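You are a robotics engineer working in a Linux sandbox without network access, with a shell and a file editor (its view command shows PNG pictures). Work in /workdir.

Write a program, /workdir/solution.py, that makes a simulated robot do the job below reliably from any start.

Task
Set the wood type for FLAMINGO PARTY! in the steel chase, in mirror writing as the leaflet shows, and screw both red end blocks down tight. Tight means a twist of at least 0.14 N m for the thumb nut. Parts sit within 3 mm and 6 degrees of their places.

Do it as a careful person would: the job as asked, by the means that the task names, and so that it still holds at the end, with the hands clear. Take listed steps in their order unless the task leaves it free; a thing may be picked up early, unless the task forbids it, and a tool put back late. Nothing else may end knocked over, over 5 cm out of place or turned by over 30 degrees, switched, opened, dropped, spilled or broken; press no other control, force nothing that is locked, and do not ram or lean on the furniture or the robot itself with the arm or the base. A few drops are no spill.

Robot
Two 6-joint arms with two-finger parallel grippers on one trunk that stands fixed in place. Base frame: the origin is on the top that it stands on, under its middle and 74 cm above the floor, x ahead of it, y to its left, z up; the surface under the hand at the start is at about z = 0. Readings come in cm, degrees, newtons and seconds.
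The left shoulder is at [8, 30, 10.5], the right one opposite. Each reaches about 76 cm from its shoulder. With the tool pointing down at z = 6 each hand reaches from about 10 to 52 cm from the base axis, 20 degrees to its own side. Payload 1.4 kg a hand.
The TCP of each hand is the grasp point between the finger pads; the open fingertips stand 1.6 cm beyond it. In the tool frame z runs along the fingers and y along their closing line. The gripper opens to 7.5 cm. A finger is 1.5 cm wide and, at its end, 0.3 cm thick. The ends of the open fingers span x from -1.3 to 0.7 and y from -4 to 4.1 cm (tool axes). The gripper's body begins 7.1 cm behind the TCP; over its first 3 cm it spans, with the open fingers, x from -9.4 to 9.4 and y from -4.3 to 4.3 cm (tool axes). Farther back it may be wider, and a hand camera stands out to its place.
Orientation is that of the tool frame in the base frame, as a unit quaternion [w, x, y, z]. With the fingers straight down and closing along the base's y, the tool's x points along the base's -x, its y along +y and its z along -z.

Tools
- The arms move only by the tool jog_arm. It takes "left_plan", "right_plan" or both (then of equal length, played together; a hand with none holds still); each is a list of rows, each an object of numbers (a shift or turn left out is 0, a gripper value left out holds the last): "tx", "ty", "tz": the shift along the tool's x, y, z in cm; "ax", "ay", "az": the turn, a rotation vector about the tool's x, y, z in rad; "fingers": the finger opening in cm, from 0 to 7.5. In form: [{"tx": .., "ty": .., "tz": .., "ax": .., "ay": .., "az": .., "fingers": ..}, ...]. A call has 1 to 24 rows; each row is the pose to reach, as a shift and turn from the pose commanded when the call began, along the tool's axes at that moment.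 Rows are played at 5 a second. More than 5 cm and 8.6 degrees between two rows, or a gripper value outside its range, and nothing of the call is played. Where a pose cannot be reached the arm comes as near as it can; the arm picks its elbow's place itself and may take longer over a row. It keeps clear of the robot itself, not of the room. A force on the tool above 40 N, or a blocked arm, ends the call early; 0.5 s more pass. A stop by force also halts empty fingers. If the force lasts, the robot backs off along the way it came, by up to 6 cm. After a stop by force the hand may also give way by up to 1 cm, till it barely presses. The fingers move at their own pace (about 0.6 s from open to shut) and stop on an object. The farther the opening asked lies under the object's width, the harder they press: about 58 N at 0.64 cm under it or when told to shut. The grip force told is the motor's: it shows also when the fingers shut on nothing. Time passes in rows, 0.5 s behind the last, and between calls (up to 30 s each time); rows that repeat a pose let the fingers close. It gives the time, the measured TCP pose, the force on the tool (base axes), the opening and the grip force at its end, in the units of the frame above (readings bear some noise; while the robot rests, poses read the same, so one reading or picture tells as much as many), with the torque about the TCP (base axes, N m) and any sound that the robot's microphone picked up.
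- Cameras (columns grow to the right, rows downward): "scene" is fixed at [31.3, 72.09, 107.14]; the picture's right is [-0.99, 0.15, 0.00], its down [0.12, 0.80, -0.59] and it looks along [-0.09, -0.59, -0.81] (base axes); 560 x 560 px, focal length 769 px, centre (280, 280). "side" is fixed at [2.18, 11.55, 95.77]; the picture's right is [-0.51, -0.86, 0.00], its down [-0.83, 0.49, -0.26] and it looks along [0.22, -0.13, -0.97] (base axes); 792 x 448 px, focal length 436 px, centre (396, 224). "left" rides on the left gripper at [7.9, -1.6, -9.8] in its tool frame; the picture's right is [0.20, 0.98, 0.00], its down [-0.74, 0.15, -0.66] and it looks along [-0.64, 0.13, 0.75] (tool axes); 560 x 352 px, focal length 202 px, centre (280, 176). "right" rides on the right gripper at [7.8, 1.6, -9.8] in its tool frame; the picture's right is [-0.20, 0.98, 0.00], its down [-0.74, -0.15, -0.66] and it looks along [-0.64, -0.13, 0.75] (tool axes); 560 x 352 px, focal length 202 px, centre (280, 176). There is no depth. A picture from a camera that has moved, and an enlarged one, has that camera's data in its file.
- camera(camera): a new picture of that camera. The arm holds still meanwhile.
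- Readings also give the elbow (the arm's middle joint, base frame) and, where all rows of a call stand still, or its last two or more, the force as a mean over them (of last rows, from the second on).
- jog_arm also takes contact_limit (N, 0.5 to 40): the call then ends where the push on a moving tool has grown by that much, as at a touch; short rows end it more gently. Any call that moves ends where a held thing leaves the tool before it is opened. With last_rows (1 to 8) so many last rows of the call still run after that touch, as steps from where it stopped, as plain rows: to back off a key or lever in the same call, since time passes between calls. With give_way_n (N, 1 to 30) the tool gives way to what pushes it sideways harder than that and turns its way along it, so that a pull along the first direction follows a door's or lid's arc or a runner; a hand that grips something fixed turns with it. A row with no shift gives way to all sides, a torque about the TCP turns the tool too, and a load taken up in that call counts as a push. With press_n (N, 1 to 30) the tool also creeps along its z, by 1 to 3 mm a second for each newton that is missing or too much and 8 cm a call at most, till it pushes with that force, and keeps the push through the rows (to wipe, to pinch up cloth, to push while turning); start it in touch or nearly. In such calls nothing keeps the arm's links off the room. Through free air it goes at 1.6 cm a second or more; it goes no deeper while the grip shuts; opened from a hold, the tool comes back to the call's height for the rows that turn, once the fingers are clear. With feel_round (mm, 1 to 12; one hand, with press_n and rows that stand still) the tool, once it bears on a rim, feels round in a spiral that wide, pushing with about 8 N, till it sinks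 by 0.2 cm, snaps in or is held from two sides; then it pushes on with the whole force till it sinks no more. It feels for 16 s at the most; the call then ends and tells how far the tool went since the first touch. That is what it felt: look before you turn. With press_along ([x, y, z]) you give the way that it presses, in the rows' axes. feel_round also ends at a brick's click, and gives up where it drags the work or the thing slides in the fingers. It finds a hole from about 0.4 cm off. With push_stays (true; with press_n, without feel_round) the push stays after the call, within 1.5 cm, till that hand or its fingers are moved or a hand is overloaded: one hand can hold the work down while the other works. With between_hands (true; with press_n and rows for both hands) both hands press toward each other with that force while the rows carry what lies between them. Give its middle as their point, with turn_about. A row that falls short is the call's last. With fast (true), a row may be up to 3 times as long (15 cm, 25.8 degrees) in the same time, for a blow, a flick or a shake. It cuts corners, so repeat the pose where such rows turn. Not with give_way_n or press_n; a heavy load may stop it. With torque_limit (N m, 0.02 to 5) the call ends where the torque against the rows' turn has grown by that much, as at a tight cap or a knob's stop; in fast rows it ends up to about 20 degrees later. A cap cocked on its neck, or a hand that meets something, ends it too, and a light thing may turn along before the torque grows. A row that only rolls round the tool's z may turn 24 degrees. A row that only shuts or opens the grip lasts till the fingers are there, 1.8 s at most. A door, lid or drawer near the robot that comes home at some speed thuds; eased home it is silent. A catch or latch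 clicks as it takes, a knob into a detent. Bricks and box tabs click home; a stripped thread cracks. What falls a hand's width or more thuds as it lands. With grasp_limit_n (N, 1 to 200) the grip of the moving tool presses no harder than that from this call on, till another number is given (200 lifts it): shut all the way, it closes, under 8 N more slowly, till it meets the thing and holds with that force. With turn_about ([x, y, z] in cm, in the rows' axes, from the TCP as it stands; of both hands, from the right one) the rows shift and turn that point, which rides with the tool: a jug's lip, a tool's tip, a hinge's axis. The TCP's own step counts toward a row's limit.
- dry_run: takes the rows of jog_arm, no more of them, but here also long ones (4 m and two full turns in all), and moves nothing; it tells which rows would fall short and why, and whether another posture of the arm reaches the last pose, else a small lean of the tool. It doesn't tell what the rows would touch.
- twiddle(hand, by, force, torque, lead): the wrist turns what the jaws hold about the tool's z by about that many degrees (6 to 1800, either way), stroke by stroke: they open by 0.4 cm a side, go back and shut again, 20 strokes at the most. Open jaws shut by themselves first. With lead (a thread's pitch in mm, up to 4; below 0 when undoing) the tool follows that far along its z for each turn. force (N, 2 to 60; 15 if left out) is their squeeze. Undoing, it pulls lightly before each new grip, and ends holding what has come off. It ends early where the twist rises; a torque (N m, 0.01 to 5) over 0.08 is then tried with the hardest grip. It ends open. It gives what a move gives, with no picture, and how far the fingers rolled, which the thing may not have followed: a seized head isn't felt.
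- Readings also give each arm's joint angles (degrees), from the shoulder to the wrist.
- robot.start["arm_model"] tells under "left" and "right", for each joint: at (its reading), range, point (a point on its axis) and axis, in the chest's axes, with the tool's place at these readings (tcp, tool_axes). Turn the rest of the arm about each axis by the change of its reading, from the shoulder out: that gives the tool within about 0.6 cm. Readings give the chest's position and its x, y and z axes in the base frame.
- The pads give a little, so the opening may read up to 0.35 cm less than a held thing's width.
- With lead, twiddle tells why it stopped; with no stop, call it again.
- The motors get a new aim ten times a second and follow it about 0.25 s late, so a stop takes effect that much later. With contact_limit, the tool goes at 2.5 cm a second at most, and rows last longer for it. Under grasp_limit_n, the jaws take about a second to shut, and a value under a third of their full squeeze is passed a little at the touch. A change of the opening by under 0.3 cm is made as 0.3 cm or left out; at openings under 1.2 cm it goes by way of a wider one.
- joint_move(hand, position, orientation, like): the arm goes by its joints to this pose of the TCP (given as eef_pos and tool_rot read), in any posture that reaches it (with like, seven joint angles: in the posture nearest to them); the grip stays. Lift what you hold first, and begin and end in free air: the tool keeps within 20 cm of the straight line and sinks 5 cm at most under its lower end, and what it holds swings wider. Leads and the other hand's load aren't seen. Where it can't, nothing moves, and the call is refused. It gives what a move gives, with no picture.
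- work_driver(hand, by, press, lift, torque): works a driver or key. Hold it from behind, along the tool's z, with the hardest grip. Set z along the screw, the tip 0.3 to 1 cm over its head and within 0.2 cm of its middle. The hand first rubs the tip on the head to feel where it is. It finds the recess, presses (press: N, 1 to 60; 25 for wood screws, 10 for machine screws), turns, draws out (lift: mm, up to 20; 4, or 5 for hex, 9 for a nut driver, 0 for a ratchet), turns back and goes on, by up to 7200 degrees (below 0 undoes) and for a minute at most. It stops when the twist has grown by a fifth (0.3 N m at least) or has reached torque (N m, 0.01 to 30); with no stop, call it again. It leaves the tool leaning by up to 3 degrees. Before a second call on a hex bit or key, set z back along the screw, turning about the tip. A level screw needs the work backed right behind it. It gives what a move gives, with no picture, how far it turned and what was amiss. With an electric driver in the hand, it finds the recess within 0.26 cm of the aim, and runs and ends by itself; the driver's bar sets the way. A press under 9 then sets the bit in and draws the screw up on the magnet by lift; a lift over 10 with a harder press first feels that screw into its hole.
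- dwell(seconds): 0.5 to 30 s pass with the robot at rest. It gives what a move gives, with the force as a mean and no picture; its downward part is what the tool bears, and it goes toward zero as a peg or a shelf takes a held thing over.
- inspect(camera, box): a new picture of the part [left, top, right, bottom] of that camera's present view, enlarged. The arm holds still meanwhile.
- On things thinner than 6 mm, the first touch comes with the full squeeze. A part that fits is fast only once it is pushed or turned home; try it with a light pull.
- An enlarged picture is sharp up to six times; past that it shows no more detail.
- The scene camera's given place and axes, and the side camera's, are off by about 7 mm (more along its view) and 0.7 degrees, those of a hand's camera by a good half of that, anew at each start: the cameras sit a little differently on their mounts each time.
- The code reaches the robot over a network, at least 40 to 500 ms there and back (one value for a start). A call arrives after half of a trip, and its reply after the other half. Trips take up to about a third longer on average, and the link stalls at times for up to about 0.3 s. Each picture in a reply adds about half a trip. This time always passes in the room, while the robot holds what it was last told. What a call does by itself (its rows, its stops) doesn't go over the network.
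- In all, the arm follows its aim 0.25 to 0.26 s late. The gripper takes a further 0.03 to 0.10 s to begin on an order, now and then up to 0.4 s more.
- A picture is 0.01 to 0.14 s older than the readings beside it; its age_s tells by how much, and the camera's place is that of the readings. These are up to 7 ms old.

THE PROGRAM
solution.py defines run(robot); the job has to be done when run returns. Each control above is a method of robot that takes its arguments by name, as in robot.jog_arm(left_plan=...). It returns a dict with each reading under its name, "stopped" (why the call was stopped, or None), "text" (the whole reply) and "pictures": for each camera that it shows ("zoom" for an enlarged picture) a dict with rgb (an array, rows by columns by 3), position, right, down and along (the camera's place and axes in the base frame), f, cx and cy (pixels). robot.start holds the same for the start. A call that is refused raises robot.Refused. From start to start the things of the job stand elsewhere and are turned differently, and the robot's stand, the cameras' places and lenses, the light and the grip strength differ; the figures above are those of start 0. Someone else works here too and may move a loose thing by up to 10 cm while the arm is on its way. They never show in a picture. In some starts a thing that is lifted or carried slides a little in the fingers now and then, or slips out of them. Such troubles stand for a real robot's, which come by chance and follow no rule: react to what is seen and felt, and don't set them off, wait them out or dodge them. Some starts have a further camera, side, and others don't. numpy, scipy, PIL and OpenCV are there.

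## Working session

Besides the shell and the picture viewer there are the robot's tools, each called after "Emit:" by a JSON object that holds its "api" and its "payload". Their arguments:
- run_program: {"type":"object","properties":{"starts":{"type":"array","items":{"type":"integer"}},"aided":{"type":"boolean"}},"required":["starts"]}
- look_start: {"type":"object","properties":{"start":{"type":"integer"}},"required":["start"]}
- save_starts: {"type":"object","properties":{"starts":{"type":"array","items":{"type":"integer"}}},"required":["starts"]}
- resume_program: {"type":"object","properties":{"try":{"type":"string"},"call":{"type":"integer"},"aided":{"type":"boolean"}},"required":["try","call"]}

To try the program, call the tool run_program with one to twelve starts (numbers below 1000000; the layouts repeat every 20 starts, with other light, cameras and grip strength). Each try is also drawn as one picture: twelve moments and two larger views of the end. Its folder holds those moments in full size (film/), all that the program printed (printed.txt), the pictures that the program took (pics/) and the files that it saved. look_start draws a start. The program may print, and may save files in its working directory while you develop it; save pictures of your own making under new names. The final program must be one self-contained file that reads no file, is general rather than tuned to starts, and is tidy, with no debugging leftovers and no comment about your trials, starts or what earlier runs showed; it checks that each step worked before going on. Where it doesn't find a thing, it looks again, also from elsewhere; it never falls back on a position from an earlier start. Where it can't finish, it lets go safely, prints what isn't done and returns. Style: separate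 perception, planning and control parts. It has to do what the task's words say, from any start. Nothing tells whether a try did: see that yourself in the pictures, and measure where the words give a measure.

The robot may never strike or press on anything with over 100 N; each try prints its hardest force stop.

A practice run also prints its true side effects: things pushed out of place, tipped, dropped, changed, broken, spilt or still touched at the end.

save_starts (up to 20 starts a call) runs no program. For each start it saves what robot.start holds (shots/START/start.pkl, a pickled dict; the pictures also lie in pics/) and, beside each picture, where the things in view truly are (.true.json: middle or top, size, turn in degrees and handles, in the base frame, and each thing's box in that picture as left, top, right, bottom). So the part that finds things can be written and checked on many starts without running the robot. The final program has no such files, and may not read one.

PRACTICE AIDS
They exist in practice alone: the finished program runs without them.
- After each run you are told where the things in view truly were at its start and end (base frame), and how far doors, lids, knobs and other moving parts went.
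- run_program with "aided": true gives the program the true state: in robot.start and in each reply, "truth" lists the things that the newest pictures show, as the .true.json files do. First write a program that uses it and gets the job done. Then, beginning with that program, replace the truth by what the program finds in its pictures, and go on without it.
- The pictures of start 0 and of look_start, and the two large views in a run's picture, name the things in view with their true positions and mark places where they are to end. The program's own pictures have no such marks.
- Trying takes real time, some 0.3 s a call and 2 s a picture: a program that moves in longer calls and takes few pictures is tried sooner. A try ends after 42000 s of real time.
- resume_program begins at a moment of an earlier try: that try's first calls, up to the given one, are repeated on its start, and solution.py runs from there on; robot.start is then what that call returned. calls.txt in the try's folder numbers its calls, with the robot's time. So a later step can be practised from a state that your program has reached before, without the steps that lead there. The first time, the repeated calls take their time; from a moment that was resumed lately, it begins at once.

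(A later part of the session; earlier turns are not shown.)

View /workdir/pics/m1.png

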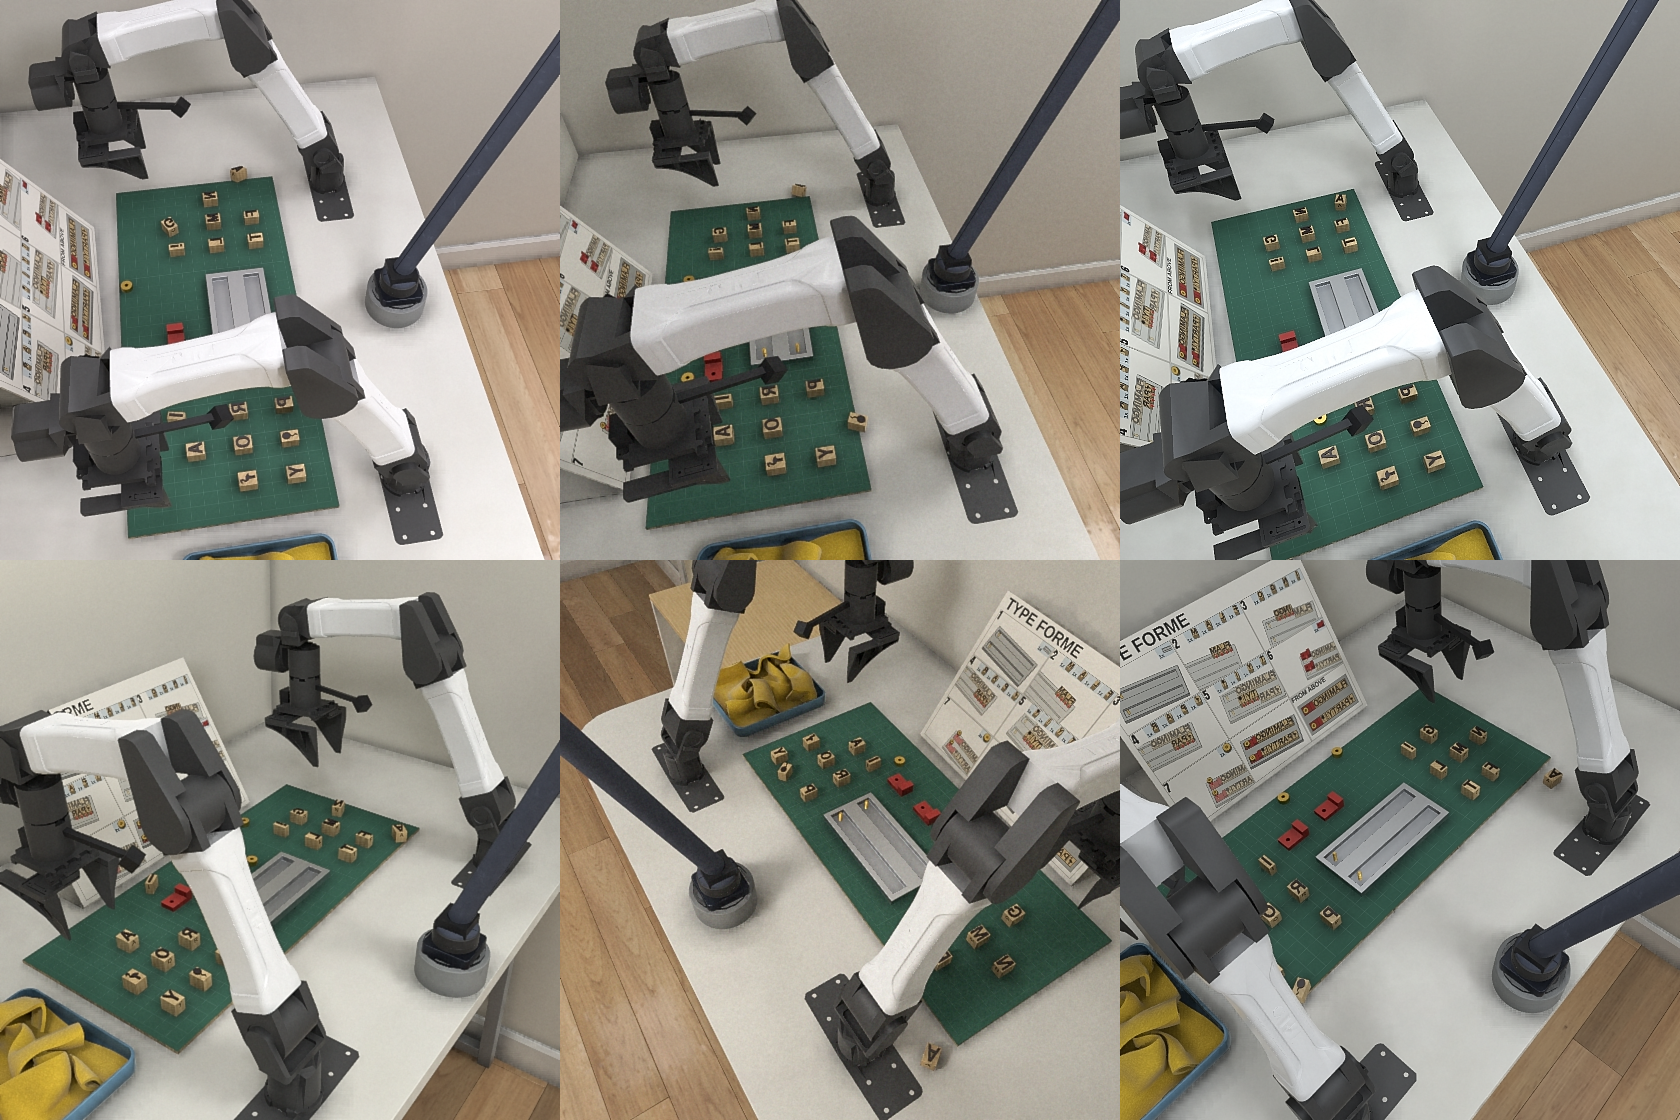

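View /workdir/pics/m2.png

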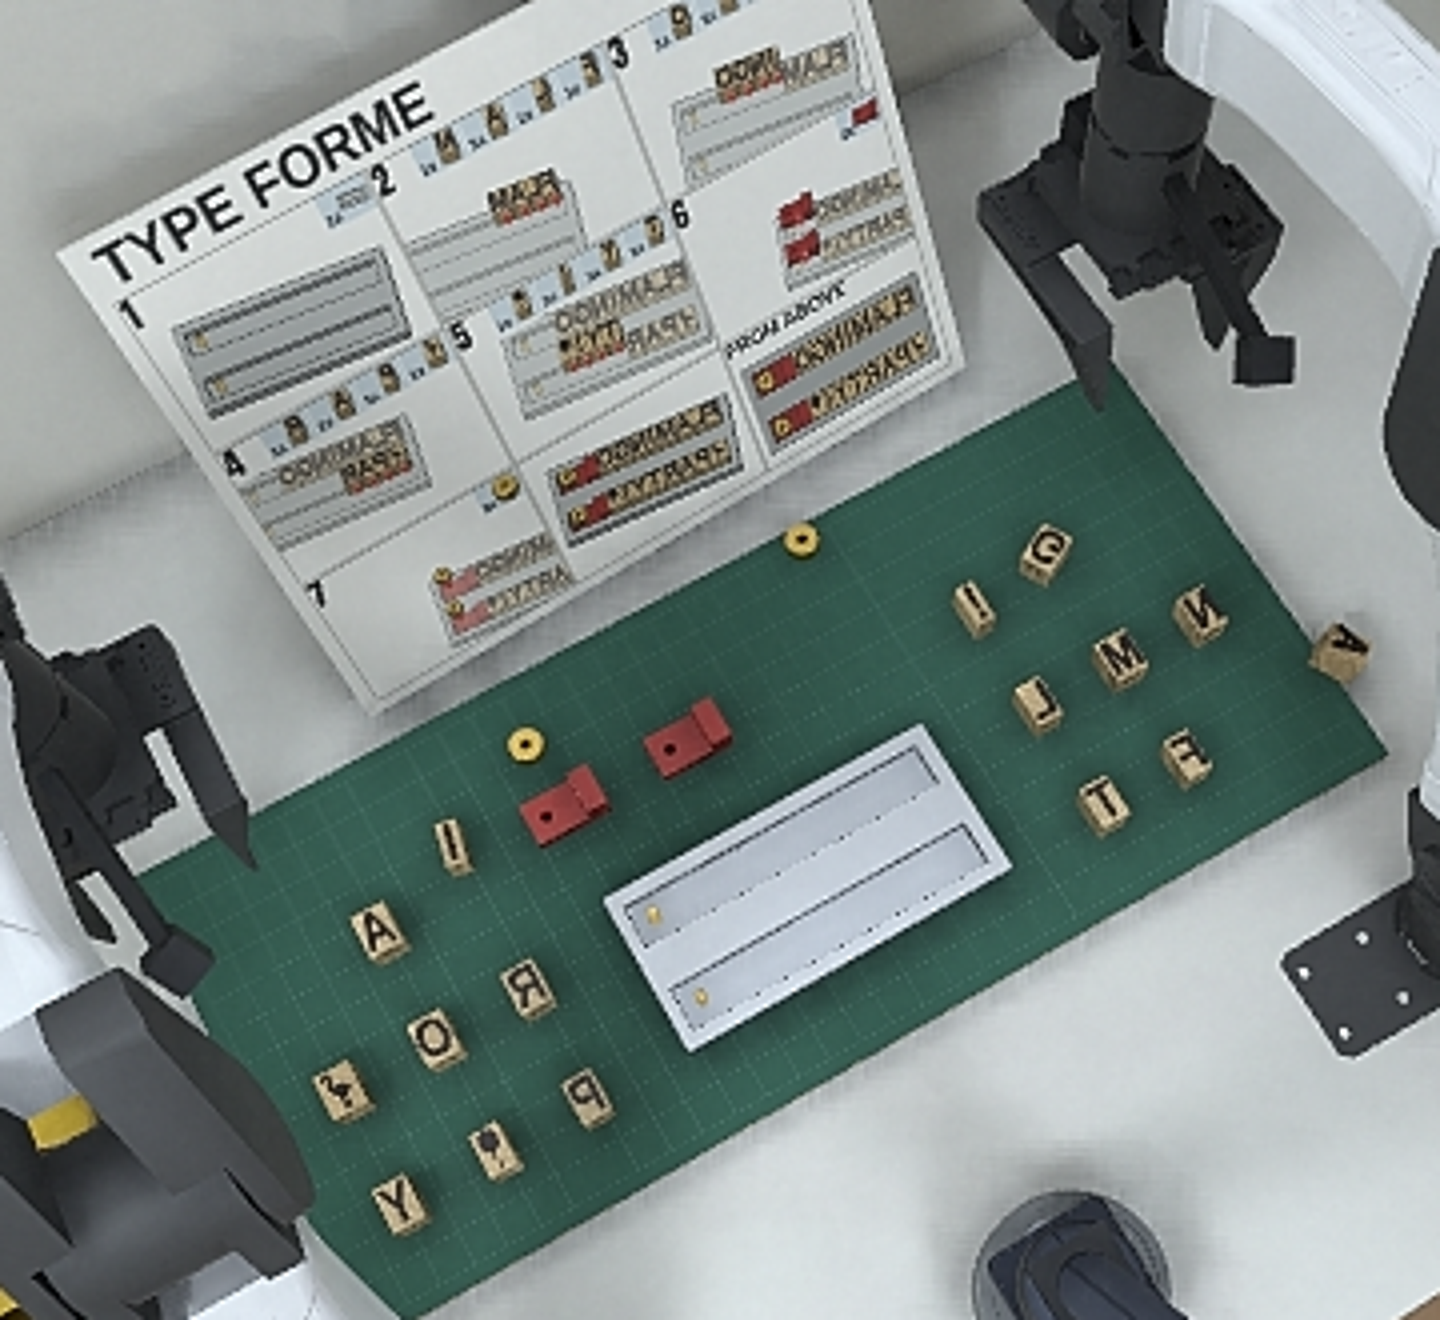

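```bash
cd /workdir; cat > solution.py <<'E'
import numpy as np, pickle
def run(robot):
    print(robot.start.keys())
    print(robot.start.get('truth'))
    for cam,box in [('side',[190,0,420,180]),('side',[310,70,420,130]),('side',[280,95,380,145]),('side',[200,40,330,120]),('side',[260,0,410,80]),('side',[320,170,440,270]),('side',[300,160,370,220]),('side',[410,120,530,215]),('side',[250,195,350,315]),('scene',[190,250,290,350]),('scene',[150,150,280,280]),('left',[0,0,240,130]),('right',[320,0,560,140]),('right',[420,140,560,230])]:
        r=robot.inspect(camera=cam,box=box)
        p=r['pictures']
        print(cam,box,{k:{a:(b if a!='rgb' else b.shape) for a,b in v.items()} for k,v in p.items()}, r.keys(), r['t'] if 't' in r else None)
    print(r['text'])
    r=robot.camera(camera='side')
    print(r['text'], r.get('truth'))
    print([m for m in dir(robot) if not m.startswith('_')])
E
```

```text
(no output)
```

Emit:
{"api": "run_program", "payload": {"starts": [0], "aided": true}}

```text
start 0: the program ran to its end; ended at 3 s after 15 calls; force stops 0; side effects: none; picture: runs/002_start0/film.png
truly, at the start (base frame, cm): type chase middle [26.2, 0.7, 1.7], turned -90.0 degrees; letter block middle [21.7, -21.6, 1.8], turned -90.0 degrees; letter block middle [28.7, -16.0, 1.8], turned -90.0 degrees; letter block middle [35.7, 22.6, 1.8], turned -90.0 degrees; letter block middle [28.7, -21.6, 1.8], turned -90.0 degrees; letter block middle [38.1, 16.8, 1.8], turned 78.0 degrees; letter block middle [28.7, -27.2, 1.8], turned -90.0 degrees; letter block middle [36.6, -21.5, 1.8], turned 28.0 degrees; letter block middle [28.7, 22.6, 1.8], turned -90.0 degrees; flamingo block middle [28.7, 28.2, 1.8], turned -90.0 degrees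; letter block middle [21.7, 17.0, 1.8], turned -90.0 degrees; letter block middle [22.6, -33.2, 1.6], turned 127.0 degrees; letter block middle [28.7, 17.0, 1.8], turned -90.0 degrees; letter block middle [21.7, -16.0, 1.8], turned -90.0 degrees; letter block middle [21.7, 28.2, 1.8], turned -90.0 degrees; exclamation block middle [35.7, -16.0, 1.8], turned -90.0 degrees
truly, at the end (base frame, cm): type chase middle [26.2, 0.7, 1.7], turned -90.0 degrees; letter block middle [21.7, -21.6, 1.8], turned -90.0 degrees; letter block middle [28.7, -16.0, 1.8], turned -90.0 degrees; letter block middle [35.7, 22.6, 1.8], turned -90.0 degrees; letter block middle [28.7, -21.6, 1.8], turned -90.0 degrees; letter block middle [38.1, 16.8, 1.8], turned 78.0 degrees; letter block middle [28.7, -27.2, 1.8], turned -90.0 degrees; letter block middle [36.6, -21.5, 1.8], turned 28.0 degrees; letter block middle [28.7, 22.6, 1.8], turned -90.0 degrees; flamingo block middle [28.7, 28.2, 1.8], turned -90.0 degrees; letter block middle [21.7, 17.0, 1.8], turned -90.0 degrees; letter block middle [22.6, -33.2, 1.6], turned 127.0 degrees; letter block middle [28.7, 17.0, 1.8], turned -90.0 degrees; letter block middle [21.7, -16.0, 1.8], turned -90.0 degrees; letter block middle [21.7, 28.2, 1.8], turned -90.0 degrees; exclamation block middle [35.7, -16.0, 1.8], turned -90.0 degrees
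rray([ 2.044e-01,  9.789e-01, -4.000e-04]), 'down': array([ 0.7569, -0.1578,  0.6341]), 'along': array([ 0.6207, -0.1299, -0.7732]), 'f': 791.9, 'cx': -535.1, 'cy': 140.8, 'age_s': 0.071, 'rgb': (352, 560, 3)}} dict_keys(['stopped', 'text', '3.91 times; it has an f, cx and cy of its own', 'truth', 'pictures']) None
3.91 times; it has an f, cx and cy of its own
taken [{'name': 'type chase', 'centre': [26.2, 0.7, 1.7], 'size': [20.8, 10.0, 2.2], 'yaw': -90.0, 'tilt': 0, 'foot_top_z': [0.6, 2.9]}, {'name': 'letter block', 'centre': [21.7, -21.6, 1.8], 'size': [1.6, 2.6, 2.3], 'yaw': -90.0, 'tilt': 0, 'foot_top_z': [0.6, 2.9]}, {'name': 'letter block', 'centre': [28.7, -16.0, 1.8], 'size': [1.6, 2.6, 2.3], 'yaw': -90.0, 'tilt': 0, 'foot_top_z': [0.6, 2.9]}, {'name': 'letter block', 'centre': [35.7, 22.6, 1.8], 'size': [2.0, 2.6, 2.3], 'yaw': -90.0, 'tilt': 0, 'foot_top_z': [0.6, 2.9]}, {'name': 'letter block', 'centre': [28.7, -21.6, 1.8], 'size': [2.1, 2.6, 2.3], 'yaw': -90.0, 'tilt': 0, 'foot_top_z': [0.6, 2.9]}, {'name': 'letter block', 'centre': [38.1, 16.8, 1.8], 'size': [1.2, 2.6, 2.3], 'yaw': 78.0, 'tilt': 0, 'foot_top_z': [0.6, 2.9]}, {'name': 'letter block', 'centre': [28.7, -27.2, 1.8], 'size': [1.8, 2.6, 2.3], 'yaw': -90.0, 'tilt': 0, 'foot_top_z': [0.6, 2.9]}, {'name': 'letter block', 'centre': [36.6, -21.5, 1.8], 'size': [2.0, 2.6, 2.3], 'yaw': 28.0, 'tilt': 0, 'foot_top_z': [0.6, 2.9]}, {'name': 'letter block', 'centre': [28.7, 22.6, 1.8], 'size': [2.0, 2.6, 2.3], 'yaw': -90.0, 'tilt': 0, 'foot_top_z': [0.6, 2.9]}, {'name': 'flamingo block', 'centre': [28.7, 28.2, 1.8], 'size': [2.0, 2.6, 2.3], 'yaw': -90.0, 'tilt': 0, 'foot_top_z': [0.6, 2.9]}, {'name': 'letter block', 'centre': [21.7, 17.0, 1.8], 'size': [1.7, 2.6, 2.3], 'yaw': -90.0, 'tilt': 0, 'foot_top_z':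 [0.6, 2.9]}, {'name': 'letter block', 'centre': [22.6, -33.2, 1.6], 'size': [2.0, 2.6, 2.3], 'yaw': 127.0, 'tilt': 20, 'foot_top_z': [0.0, 3.2]}, {'name': 'letter block', 'centre': [28.7, 17.0, 1.8], 'size': [1.9, 2.6, 2.3], 'yaw': -90.0, 'tilt': 0, 'foot_top_z': [0.6, 2.9]}, {'name': 'letter block', 'centre': [21.7, -16.0, 1.8], 'size': [1.8, 2.6, 2.3], 'yaw': -90.0, 'tilt': 0, 'foot_top_z': [0.6, 2.9]}, {'name': 'letter block', 'centre': [21.7, 28.2, 1.8], 'size': [1.9, 2.6, 2.3], 'yaw': -90.0, 'tilt': 0, 'foot_top_z': [0.6, 2.9]}, {'name': 'exclamation block', 'centre': [35.7, -16.0, 1.8], 'size': [1.2, 2.6, 2.3], 'yaw': -90.0, 'tilt': 0, 'foot_top_z': [0.6, 2.9]}]
['Refused', 'start']
```

```bash
cd /workdir; ls -R runs/002_start0; cat runs/002_start0/calls.txt; cut -c1-600 runs/002_start0/printed.txt | head -20; python3 -c "
from PIL import Image
import glob
fs=sorted(glob.glob('runs/002_start0/pics/*zoom*.png'))
ims=[Image.open(f) for f in fs]
print([i.size for i in ims])
im=Image.new('RGB',(792*2,448*2))
for i in range(4): im.paste(ims[i+1],(792*(i%2),448*(i//2)))
im.save('pics/m1.png')
im=Image.new('RGB',(792*2,448*2))
for i in range(4): im.paste(ims[i+5],(792*(i%2),448*(i//2)))
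im.save('pics/m2.png')
im=Image.new('RGB',(560*3,560+352))
for i,p in enumerate([(0,0),(560,0),(0,560),(560,560),(1120,560)]): im.paste(ims[i+9],p)
im.save('pics/m3.png')
"
```

```text
runs/002_start0:
calls.txt
film
film.png
pics
printed.txt
solution.py

runs/002_start0/film:
00_0s.png
01_0s.png
02_0s.png
03_0s.png
04_0s.png
05_0s.png
06_3s.png
07_3s.png
08_3s.png
09_3s.png
10_3s.png
11_3s.png

runs/002_start0/pics:
000_left.json
000_left.png
000_right.json
000_right.png
000_scene.json
000_scene.png
000_side.json
000_side.png
001_zoom.json
001_zoom.png
002_zoom.json
002_zoom.png
003_zoom.json
003_zoom.png
004_zoom.json
004_zoom.png
005_zoom.json
005_zoom.png
006_zoom.json
006_zoom.png
007_zoom.json
007_zoom.png
008_zoom.json
008_zoom.png
009_zoom.json
009_zoom.png
010_zoom.json
010_zoom.png
011_zoom.json
011_zoom.png
012_zoom.json
012_zoom.png
013_zoom.json
013_zoom.png
014_zoom.json
014_zoom.png
015_side.json
015_side.png
1 0.1 s inspect
2 0.3 s inspect
3 0.5 s inspect
4 0.7 s inspect
5 0.9 s inspect
6 1.1 s inspect
7 1.3 s inspect
8 1.5 s inspect
9 1.7 s inspect
10 1.9 s inspect
11 2.2 s inspect
12 2.4 s inspect
13 2.5 s inspect
14 2.8 s inspect
15 2.9 s camera
dict_keys(['stopped', 'text', 't', 'left_eef_pos', 'left_tool_rot', 'left_wrist_force', 'left_torque', 'left_width', 'left_finger_force', 'left_joint angles', 'left_elbow', 'right_eef_pos', 'right_tool_rot', 'right_wrist_force', 'right_torque', 'right_width', 'right_finger_force', 'right_joint angles', 'right_elbow', 'chest position', 'chest axes', 'truth', 'pictures', 'arm_model'])
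[{'name': 'type chase', 'centre': [26.2, 0.7, 1.7], 'size': [20.8, 10.0, 2.2], 'yaw': -90.0, 'tilt': 0, 'foot_top_z': [0.6, 2.9]}, {'name': 'letter block', 'centre': [21.7, -21.6, 1.8], 'size': [1.6, 2.6, 2.3], 'yaw': -90.0, 'tilt': 0, 'foot_top_z': [0.6, 2.9]}, {'name': 'letter block', 'centre': [28.7, -16.0, 1.8], 'size': [1.6, 2.6, 2.3], 'yaw': -90.0, 'tilt': 0, 'foot_top_z': [0.6, 2.9]}, {'name': 'letter block', 'centre': [35.7, 22.6, 1.8], 'size': [2.0, 2.6, 2.3], 'yaw': -90.0, 'tilt': 0, 'foot_top_z': [0.6, 2.9]}, {'name': 'letter block', 'centre': [28.7, -21.6, 1.8], 'size': [2.1, 2.6, 
side [190, 0, 420, 180] {'zoom': {'position': array([ 2.18, 11.55, 95.77]), 'right': array([-0.5061, -0.8625,  0.    ]), 'down': array([-0.8338,  0.4893, -0.2557]), 'along': array([ 0.2205, -0.1294, -0.9668]), 'f': 1083.8, 'cx': 622.5, 'cy': 557.5, 'age_s': 0.067, 'rgb': (448, 792, 3)}} dict_keys(['stopped', 'text', '2.49 times; it has an f, cx and cy of its own', 'truth', 'pictures']) None
side [310, 70, 420, 130] {'zoom': {'position': array([ 2.18, 11.55, 95.77]), 'right': array([-0.5061, -0.8625,  0.    ]), 'down': array([-0.8338,  0.4893, -0.2557]), 'along': array([ 0.2205, -0.1294, -0.9668]), 'f': 3135.4, 'cx': 619.2, 'cy': 1116.8, 'age_s': 0.091, 'rgb': (448, 792, 3)}} dict_keys(['stopped', 'text', '7.20 times; it has an f, cx and cy of its own', 'truth', 'pictures']) None
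side [280, 95, 380, 145] {'zoom': {'position': array([ 2.18, 11.55, 95.77]), 'right': array([-0.5061, -0.8625,  0.    ]), 'down': array([-0.8338,  0.4893, -0.2557]), 'along': array([ 0.2205, -0.1294, -0.9668]), 'f': 3449.0, 'cx': 918.7, 'cy': 1047.7, 'age_s': 0.092, 'rgb': (448, 792, 3)}} dict_keys(['stopped', 'text', '7.92 times; it has an f, cx and cy of its own', 'truth', 'pictures']) None
side [200, 40, 330, 120] {'zoom': {'position': array([ 2.18, 11.55, 95.77]), 'right': array([-0.5061, -0.8625,  0.    ]), 'down': array([-0.8338,  0.4893, -0.2557]), 'along': array([ 0.2205, -0.1294, -0.9668]), 'f': 2438.7, 'cx': 1129.6, 'cy': 1030.4, 'age_s': 0.082, 'rgb': (448, 792, 3)}} dict_keys(['stopped', 'text', '5.60 times; it has an f, cx and cy of its own', 'truth', 'pictures']) None
side [260, 0, 410, 80] {'zoom': {'position': array([ 2.18, 11.55, 95.77]), 'right': array([-0.5061, -0.8625,  0.    ]), 'down': array([-0.8338,  0.4893, -0.2557]), 'along': array([ 0.2205, -0.1294, -0.9668]), 'f': 2299.3, 'cx': 718.1, 'cy': 1182.7, 'age_s': 0.073, 'rgb': (448, 792, 3)}} dict_keys(['stopped', 'text', '5.28 times; it has an f, cx and cy of its own', 'truth', 'pictures']) None
side [320, 170, 440, 270] {'zoom': {'position': array([ 2.18, 11.55, 95.77]), 'right': array([-0.5061, -0.8625,  0.    ]), 'down': array([-0.8338,  0.4893, -0.2557]), 'along': array([ 0.2205, -0.1294, -0.9668]), 'f': 1950.9, 'cx': 467.7, 'cy': 241.9, 'age_s': 0.084, 'rgb': (448, 792, 3)}} dict_keys(['stopped', 'text', '4.48 times; it has an f, cx and cy of its own', 'truth', 'pictures']) None
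side [300, 160, 370, 220] {'zoom': {'position': array([ 2.18, 11.55, 95.77]), 'right': array([-0.5061, -0.8625,  0.    ]), 'down': array([-0.8338,  0.4893, -0.2557]), 'along': array([ 0.2205, -0.1294, -0.9668]), 'f': 3251.5, 'cx': 851.5, 'cy': 477.9, 'age_s': 0.085, 'rgb': (448, 792, 3)}} dict_keys(['stopped', 'text', '7.47 times; it has an f, cx and cy of its own', 'truth', 'pictures']) None
side [410, 120, 530, 215] {'zoom': {'position': array([ 2.18, 11.55, 95.77]), 'right': array([-0.5061, -0.8625,  0.    ]), 'down': array([-0.8338,  0.4893, -0.2557]), 'along': array([ 0.2205, -0.1294, -0.9668]), 'f': 2053.6, 'cx': 47.0, 'cy': 490.4, 'age_s': 0.076, 'rgb': (448, 792, 3)}} dict_keys(['stopped', 'text', '4.72 times; it has an f, cx and cy of its own', 'truth', 'pictures']) None
side [250, 195, 350, 315] {'zoom': {'position': array([ 2.18, 11.55, 95.77]), 'right': array([-0.5061, -0.8625,  0.    ]), 'down': array([-0.8338,  0.4893, -0.2557]), 'along': array([ 0.2205, -0.1294, -0.9668]), 'f': 1625.8, 'cx': 754.4, 'cy': 108.3, 'age_s': 0.067, 'rgb': (448, 792, 3)}} dict_keys(['stopped', 'text', '3.73 times; it has an f, cx and cy of its own', 'truth', 'pictures']) None
scene [190, 250, 290, 350] {'zoom': {'position': array([ 31.3 ,  72.09, 107.14]), 'right': array([-0.9883,  0.1525,  0.    ]), 'down': array([ 0.1228,  0.7957, -0.5931]), 'along': array([-0.0904, -0.5861, -0.8052]), 'f': 4308.0, 'cx': 504.0, 'cy': 168.0, 'age_s': 0.097, 'rgb': (560, 560, 3)}} dict_keys(['stopped', 'text', '5.60 times; it has an f, cx and cy of its own', 'truth', 'pictures']) None
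scene [150, 150, 280, 280] {'zoom': {'position': array([ 31.3 ,  72.09, 107.14]), 'right': array([-0.9883,  0.1525,  0.    ]), 'down': array([ 0.1228,  0.7957, -0.5931]), 'along': array([-0.0904, -0.5861, -0.8052]), 'f': 3313.9, 'cx': 560.0, 'cy': 560.0, 'age_s': 0.089, 'rgb': (560, 560, 3)}} dict_keys(['stopped', 'text', '4.31 times; it has an f, cx and cy of its own', 'truth', 'pictures']) None
left [0, 0, 240, 130] {'zoom': {'position': array([31.91, 28.04, 21.4 ]), 'right': array([-0.2009,  0.9797, -0.0018]), 'down': array([0.7494, 0.1549, 0.6437]), 'along': array([ 0.6309,  0.128 , -0.7653]), 'f': 472.4, 'cx': 653.3, 'cy': 410.7, 'age_s': 0.088, 'rgb': (352, 560, 3)}} dict_keys(['stopped', 'text', '2.33 times; it has an f, cx and cy of its own', 'truth', 'pictures']) None
right [320, 0, 560, 140] {'zoom': {'position': array([ 32.28, -28.04,  21.98]), 'right': array([ 2.044e-01,  9.789e-01, -4.000e-04]), 'down': array([ 0.7569, -0.1578,  0.6341]), 'along': array([ 0.6207, -0.1299, -0.7732]), 'f': 472.4, 'cx': -93.3, 'cy': 410.7, 'age_s': 0.07, 'rgb': (352, 560, 3)}} dict_keys(['stopped', 'text', '2.33 times; it has an f, cx and cy of its own', 'truth', 'pictures']) None
right [420, 140, 560, 230] {'zoom': {'position': array([ 32.28, -28.04,  21.98]), 'right': array([ 2.044e-01,  9.789e-01, -4.000e-04]), 'down': array([ 0.7569, -0.1578,  0.6341]), 'along': array([ 0.6207, -0.1299, -0.7732]), 'f': 791.9, 'cx': -535.1, 'cy': 140.8, 'age_s': 0.071, 'rgb': (352, 560, 3)}} dict_keys(['stopped', 'text', '3.91 times; it has an f, cx and cy of its own', 'truth', 'pictures']) None
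3.91 times; it has an f, cx and cy of its own
taken [{'name': 'type chase', 'centre': [26.2, 0.7, 1.7], 'size': [20.8, 10.0, 2.2], 'yaw': -90.0, 'tilt': 0, 'foot_top_z': [0.6, 2.9]}, {'name': 'letter block', 'centre': [21.7, -21.6, 1.8], 'size': [1.6, 2.6, 2.3], 'yaw': -90.0, 'tilt': 0, 'foot_top_z': [0.6, 2.9]}, {'name': 'letter block', 'centre': [28.7, -16.0, 1.8], 'size': [1.6, 2.6, 2.3], 'yaw': -90.0, 'tilt': 0, 'foot_top_z': [0.6, 2.9]}, {'name': 'letter block', 'centre': [35.7, 22.6, 1.8], 'size': [2.0, 2.6, 2.3], 'yaw': -90.0, 'tilt': 0, 'foot_top_z': [0.6, 2.9]}, {'name': 'letter block', 'centre': [28.7, -21.6, 1.8], 'size': [2.1,
['Refused', 'start']
[(792, 448), (792, 448), (792, 448), (792, 448), (792, 448), (792, 448), (792, 448), (792, 448), (792, 448), (560, 560), (560, 560), (560, 352), (560, 352), (560, 352)]
```

View /workdir/pics/m1.png

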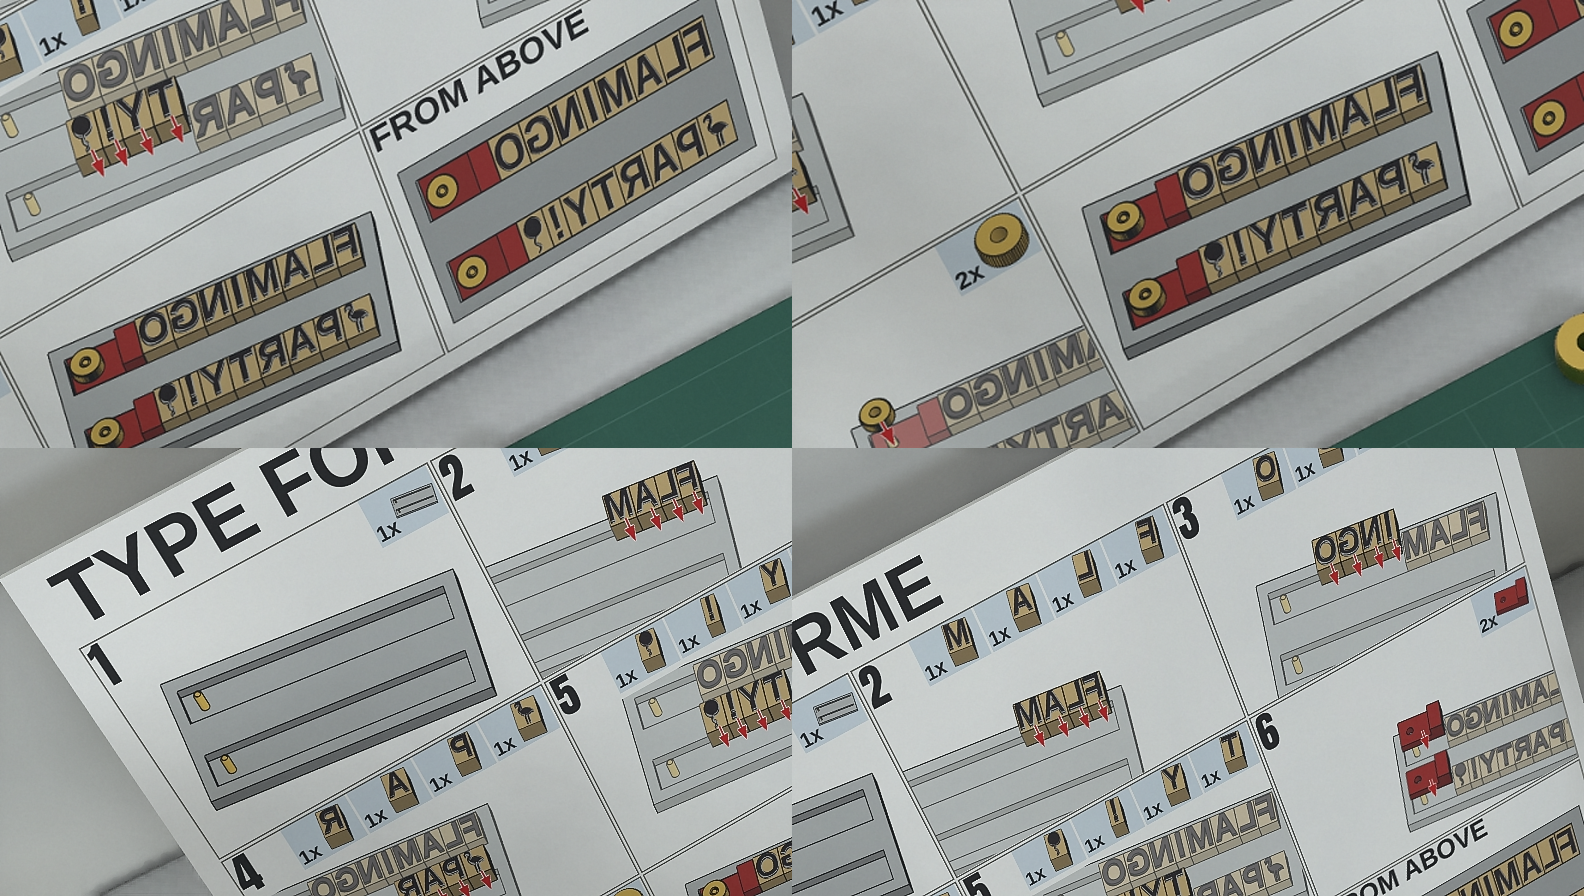

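View /workdir/pics/m2.png

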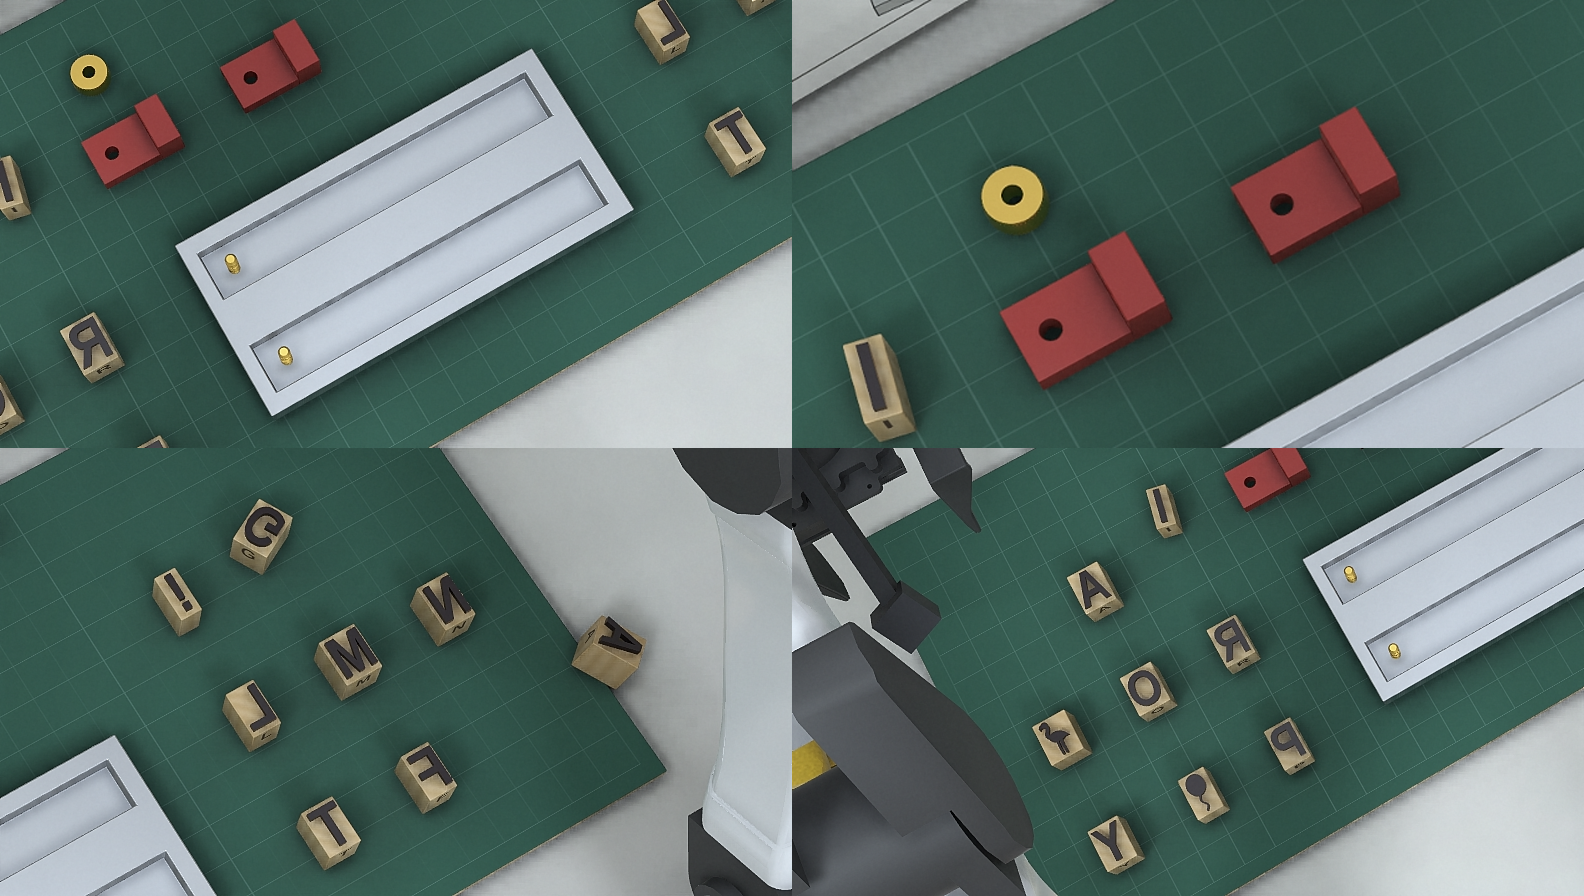

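View /workdir/pics/m3.png

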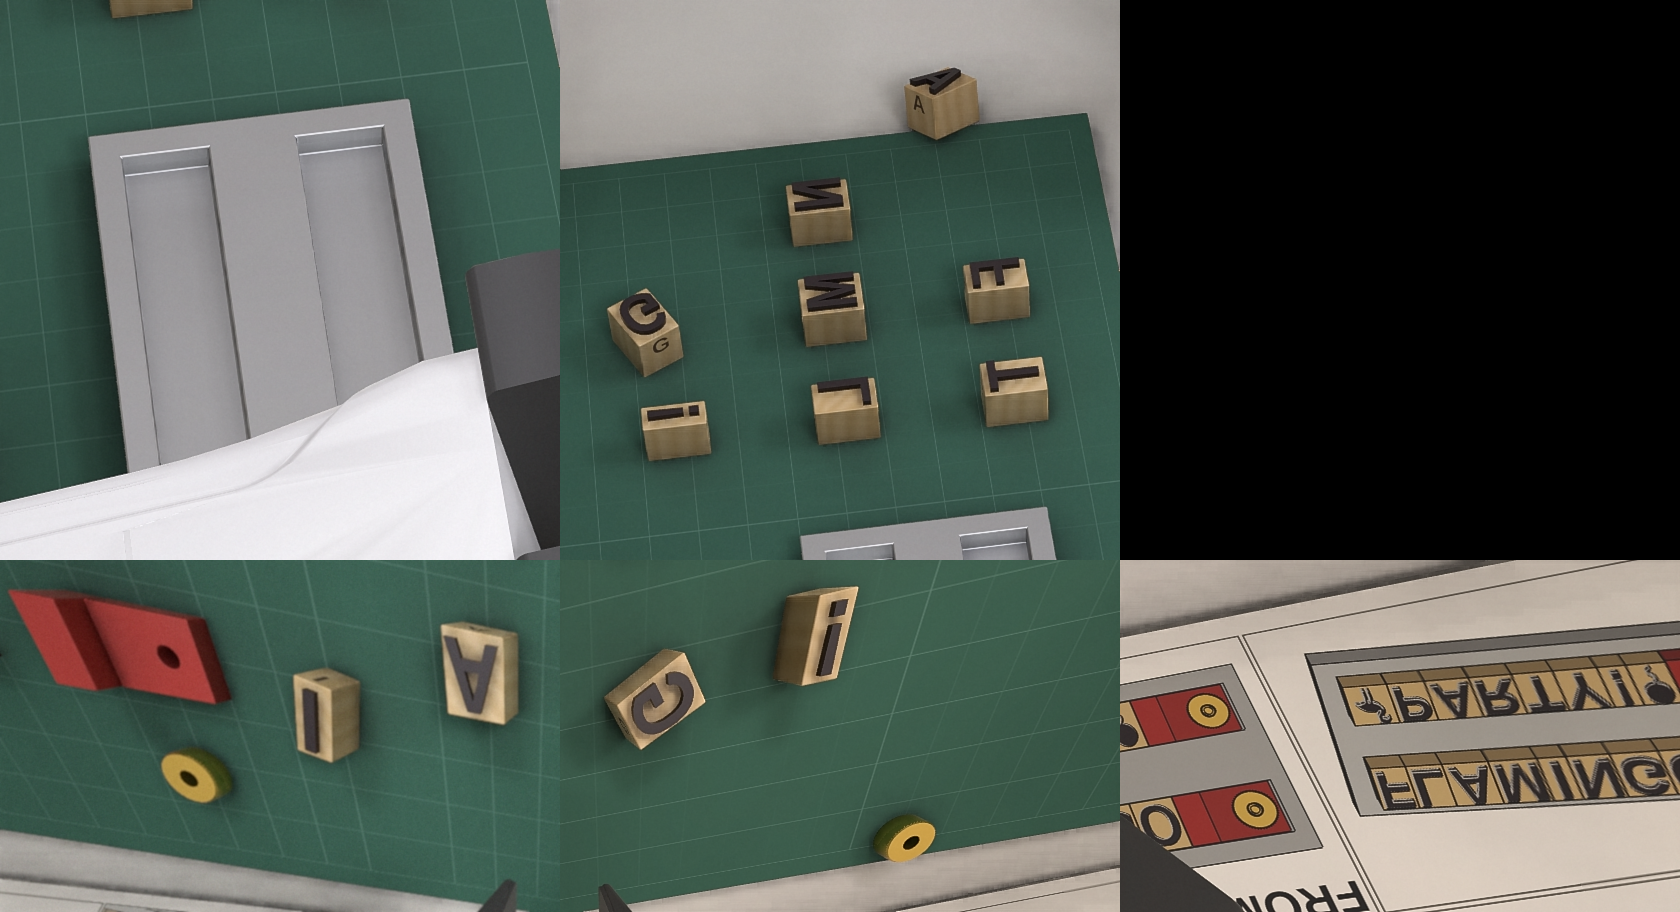

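```bash
mkdir -p /workdir/dev; cd /workdir; cat > dev/base0.py <<'E'
import numpy as np, pickle, time, os
from scipy.spatial.transform import Rotation as Rot
np.set_printoptions(precision=2,suppress=True,linewidth=200)
def T(R=None,p=None):
    M=np.eye(4)
    if R is not None: M[:3,:3]=R
    if p is not None: M[:3,3]=p
    return M
def quatR(q): return Rot.from_quat([q[1],q[2],q[3],q[0]]).as_matrix()
def Rquat(R):
    q=Rot.from_matrix(R).as_quat(); return [float(q[3]),float(q[0]),float(q[1]),float(q[2])]
def rv(v): return Rot.from_rotvec(v).as_matrix()
def logR(R): return Rot.from_matrix(R).as_rotvec()
def down(psi,lean=0):
    return rv([0,0,np.radians(psi)])@np.diag([-1.,1,-1])@rv([0,np.radians(lean),0])
LOG=[]
class Arm:
    def __init__(s,robot,side):
        s.robot=robot; s.side=side; s.r=robot.start; s.cmd=s.pose()
    def pose(s): return T(quatR(s.r[s.side+'_tool_rot']),s.r[s.side+'_eef_pos'])
    def rows(s,goals,fingers=None):
        out=[]
        for G in goals:
            D=np.linalg.inv(s.cmd)@G; a=logR(D[:3,:3])
            row=dict(tx=D[0,3],ty=D[1,3],tz=D[2,3],ax=a[0],ay=a[1],az=a[2])
            if fingers is not None: row['fingers']=fingers
            out.append({k:float(v) for k,v in row.items()})
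        return out
    def go(s,G,fingers=None,step=3.5,hold=0,quiet=False,**kw):
        A=s.cmd.copy(); a=logR(A[:3,:3].T@G[:3,:3]); d=G[:3,3]-A[:3,3]
        n=int(max(1,np.ceil(np.linalg.norm(d)/step),np.ceil(np.degrees(np.linalg.norm(a))/8)))
        gs=[T(A[:3,:3]@rv(a*k/n),A[:3,3]+d*k/n) for k in range(1,n+1)]+[G]*hold
        while gs:
            part,gs=gs[:24],gs[24:]
            s.r=s.robot.jog_arm(**{s.side+'_plan':s.rows(part,fingers)},**kw)
            s.cmd=part[-1]
            LOG.append(dict(kind='move',side=s.side,cmd=s.cmd.copy(),r={k:v for k,v in s.r.items() if k!='pictures'}))
            if s.r['stopped']: print('STOP',s.r['stopped']); break
        P=s.pose()
        if not quiet: print(s.side,'cmd',G[:3,3],'err',P[:3,3]-G[:3,3],np.degrees(logR(P[:3,:3]@G[:3,:3].T)),'F',s.r[s.side+'_wrist_force'],'q',s.r[s.side+'_joint angles'],'pics',list(s.r.get('pictures',{})))
        return s.r
    def pic(s,box=None,cam=None,tag=''):
        cam=cam or s.side
        r=s.robot.camera(camera=cam) if box is None else s.robot.inspect(camera=cam,box=box)
        p=list(r['pictures'].values())[0]
        LOG.append(dict(kind='pic',cam=cam,side=s.side,box=box,pic=p,tag=tag,cmd=s.cmd.copy(),truth=r.get('truth'),r={k:v for k,v in s.r.items() if k!='pictures'}))
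        return p
def save(name='log.pkl'):
    pickle.dump(LOG,open(name,'wb'))
E
cat dev/base0.py > solution.py; cat >> solution.py <<'E'
def run(robot):
    print(os.getcwd(), os.listdir('.'))
    L=Arm(robot,'left'); R=Arm(robot,'right')
    t=time.time()
    r=L.go(T(down(0),[36,28,22])); print(r['text'], time.time()-t); print(r.keys())
    L.pic()
    r=L.go(T(down(-45),[30,15,22])); L.pic()
    r=L.go(T(down(-90),[28,0,16])); L.pic()
    L.pic([140,0,420,176])
    r=L.go(T(down(-90),[28.5,0,8])); L.pic()
    L.pic([140,60,420,236])
    L.pic(cam='scene');L.pic(cam='side')
    for w in (3.5,2.6,0):
        r=L.go(L.cmd,fingers=w); print(r['left_width']); L.pic(); L.pic([200,100,380,213])
    for k in range(6):
        G=L.cmd.copy(); G[0,3]+=0.1; L.go(G)
    for k in range(8):
        G=L.cmd.copy(); G[0,3]-=0.1; L.go(G)
    for k in range(6):
        G=L.cmd.copy(); G[2,3]-=0.1; L.go(G)
    for k in range(8):
        G=L.cmd.copy(); G[2,3]+=0.1; L.go(G)
    print(robot.dry_run(left_plan=[dict(tx=30)])['text'])
    print(robot.dry_run(left_plan=[dict(az=3)]))
    r=R.go(T(down(0),[36,-28,22])); R.pic()
    r=R.go(T(down(90),[28,-20,12])); R.pic(); R.pic([140,100,420,276])
    print(time.time()-t)
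    save()
E
```

```text
(no output)
```

Emit:
{"api": "run_program", "payload": {"starts": [0], "aided": true}}

```text
start 0: the program ran to its end; ended at 40 s after 56 calls; force stops 0; side effects: ty chase is still touched; picture: runs/003_start0/film.png
truly, at the start (base frame, cm): type chase middle [26.2, 0.7, 1.7], turned -90.0 degrees; letter block middle [21.7, -21.6, 1.8], turned -90.0 degrees; letter block middle [28.7, -16.0, 1.8], turned -90.0 degrees; letter block middle [35.7, 22.6, 1.8], turned -90.0 degrees; letter block middle [28.7, -21.6, 1.8], turned -90.0 degrees; letter block middle [38.1, 16.8, 1.8], turned 78.0 degrees; letter block middle [28.7, -27.2, 1.8], turned -90.0 degrees; letter block middle [36.6, -21.5, 1.8], turned 28.0 degrees; letter block middle [28.7, 22.6, 1.8], turned -90.0 degrees; flamingo block middle [28.7, 28.2, 1.8], turned -90.0 degrees; letter block middle [21.7, 17.0, 1.8], turned -90.0 degrees; letter block middle [22.6, -33.2, 1.6], turned 127.0 degrees; letter block middle [28.7, 17.0, 1.8], turned -90.0 degrees; letter block middle [21.7, -16.0, 1.8], turned -90.0 degrees; letter block middle [21.7, 28.2, 1.8], turned -90.0 degrees; exclamation block middle [35.7, -16.0, 1.8], turned -90.0 degrees
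truly, at the end (base frame, cm): type chase middle [26.2, 0.7, 1.7], turned -90.0 degrees; letter block middle [21.7, -21.6, 1.8], turned -90.0 degrees; letter block middle [28.7, -16.0, 1.8], turned -90.0 degrees; letter block middle [35.7, 22.6, 1.8], turned -90.0 degrees; letter block middle [28.7, -21.6, 1.8], turned -90.0 degrees; letter block middle [38.1, 16.8, 1.8], turned 78.0 degrees; letter block middle [28.7, -27.2, 1.8], turned -90.0 degrees; letter block middle [36.6, -21.5, 1.8], turned 28.0 degrees; letter block middle [28.7, 22.6, 1.8], turned -90.0 degrees; flamingo block middle [28.7, 28.2, 1.8], turned -90.0 degrees; letter block middle [21.7, 17.0, 1.8], turned -90.0 degrees; letter block middle [22.7, -33.2, 1.6], turned 126.0 degrees; letter block middle [28.7, 17.0, 1.8], turned -90.0 degrees; letter block middle [21.7, -16.0, 1.8], turned -90.0 degrees; letter block middle [21.7, 28.2, 1.8], turned -90.0 degrees; exclamation block middle [35.7, -16.0, 1.8], turned -90.0 degrees
degrees; no clear posture reaches the last pose from here)', 'truth': [{'name': 'type chase', 'centre': [26.2, 0.7, 1.7], 'size': [20.8, 10.0, 2.2], 'yaw': -90.0, 'tilt': 0, 'foot_top_z': [0.6, 2.8]}, {'name': 'letter block', 'centre': [21.7, -21.6, 1.8], 'size': [1.6, 2.6, 2.3], 'yaw': -90.0, 'tilt': 0, 'foot_top_z': [0.6, 2.9]}, {'name': 'letter block', 'centre': [28.7, -16.0, 1.8], 'size': [1.6, 2.6, 2.3], 'yaw': -90.0, 'tilt': 0, 'foot_top_z': [0.6, 2.9]}, {'name': 'letter block', 'centre': [35.7, 22.6, 1.8], 'size': [2.0, 2.6, 2.3], 'yaw': -90.0, 'tilt': 0, 'foot_top_z': [0.6, 2.9]}, {'name': 'letter block', 'centre': [28.7, -21.6, 1.8], 'size': [2.1, 2.6, 2.3], 'yaw': -90.0, 'tilt': 0, 'foot_top_z': [0.6, 2.9]}, {'name': 'letter block', 'centre': [38.1, 16.8, 1.8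], 'size': [1.2, 2.6, 2.3], 'yaw': 78.0, 'tilt': 0, 'foot_top_z': [0.6, 2.9]}, {'name': 'letter block', 'centre': [28.7, -27.2, 1.8], 'size': [1.8, 2.6, 2.3], 'yaw': -90.0, 'tilt': 0, 'foot_top_z': [0.6, 2.9]}, {'name': 'letter block', 'centre': [36.6, -21.5, 1.8], 'size': [2.0, 2.6, 2.3], 'yaw': 28.0, 'tilt': 0, 'foot_top_z': [0.6, 2.9]}, {'name': 'letter block', 'centre': [28.7, 22.6, 1.8], 'size': [2.0, 2.6, 2.3], 'yaw': -90.0, 'tilt': 0, 'foot_top_z': [0.6, 2.9]}, {'name': 'flamingo block', 'centre': [28.7, 28.2, 1.8], 'size': [2.0, 2.6, 2.3], 'yaw': -90.0, 'tilt': 0, 'foot_top_z': [0.6, 2.9]}, {'name': 'letter block', 'centre': [21.7, 17.0, 1.8], 'size': [1.7, 2.6, 2.3], 'yaw': -90.0, 'tilt': 0, 'foot_top_z': [0.6, 2.9]}, {'name': 'letter block', 'centre': [22.7, -33.2, 1.6], 'size': [2.0, 2.6, 2.3], 'yaw': 126.0, 'tilt': 20, 'foot_top_z': [0.0, 3.2]}, {'name': 'letter block', 'centre': [28.7, 17.0, 1.8], 'size': [1.9, 2.6, 2.3], 'yaw': -90.0, 'tilt': 0, 'foot_top_z': [0.6, 2.9]}, {'name': 'letter block', 'centre': [21.7, -16.0, 1.8], 'size': [1.8, 2.6, 2.3], 'yaw': -90.0, 'tilt': 0, 'foot_top_z': [0.6, 2.9]}, {'name': 'letter block', 'centre': [21.7, 28.2, 1.8], 'size': [1.9, 2.6, 2.3], 'yaw': -90.0, 'tilt': 0, 'foot_top_z': [0.6, 2.9]}, {'name': 'exclamation block', 'centre': [35.7, -16.0, 1.8], 'size': [1.2, 2.6, 2.3], 'yaw': -90.0, 'tilt': 0, 'foot_top_z': [0.6, 2.9]}], 'pictures': {}}
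right cmd [ 36. -28.  22.] err [ 2.29 -1.24 -7.  ] [0.23 1.83 0.23] F [0.7, -0.3, -0.4] q [1.1, 23.6, 0.0, 70.6, 87.6, 89.7, 0.9] pics []
right cmd [ 28. -20.  12.] err [ 3.09 -1.87 -5.27] [  0.     0.97 -10.14] F [1.3, -0.1, 1.2] q [25.4, 5.6, 0.0, 111.9, 63.3, 89.5, -54.5] pics []
187.42321705818176
```

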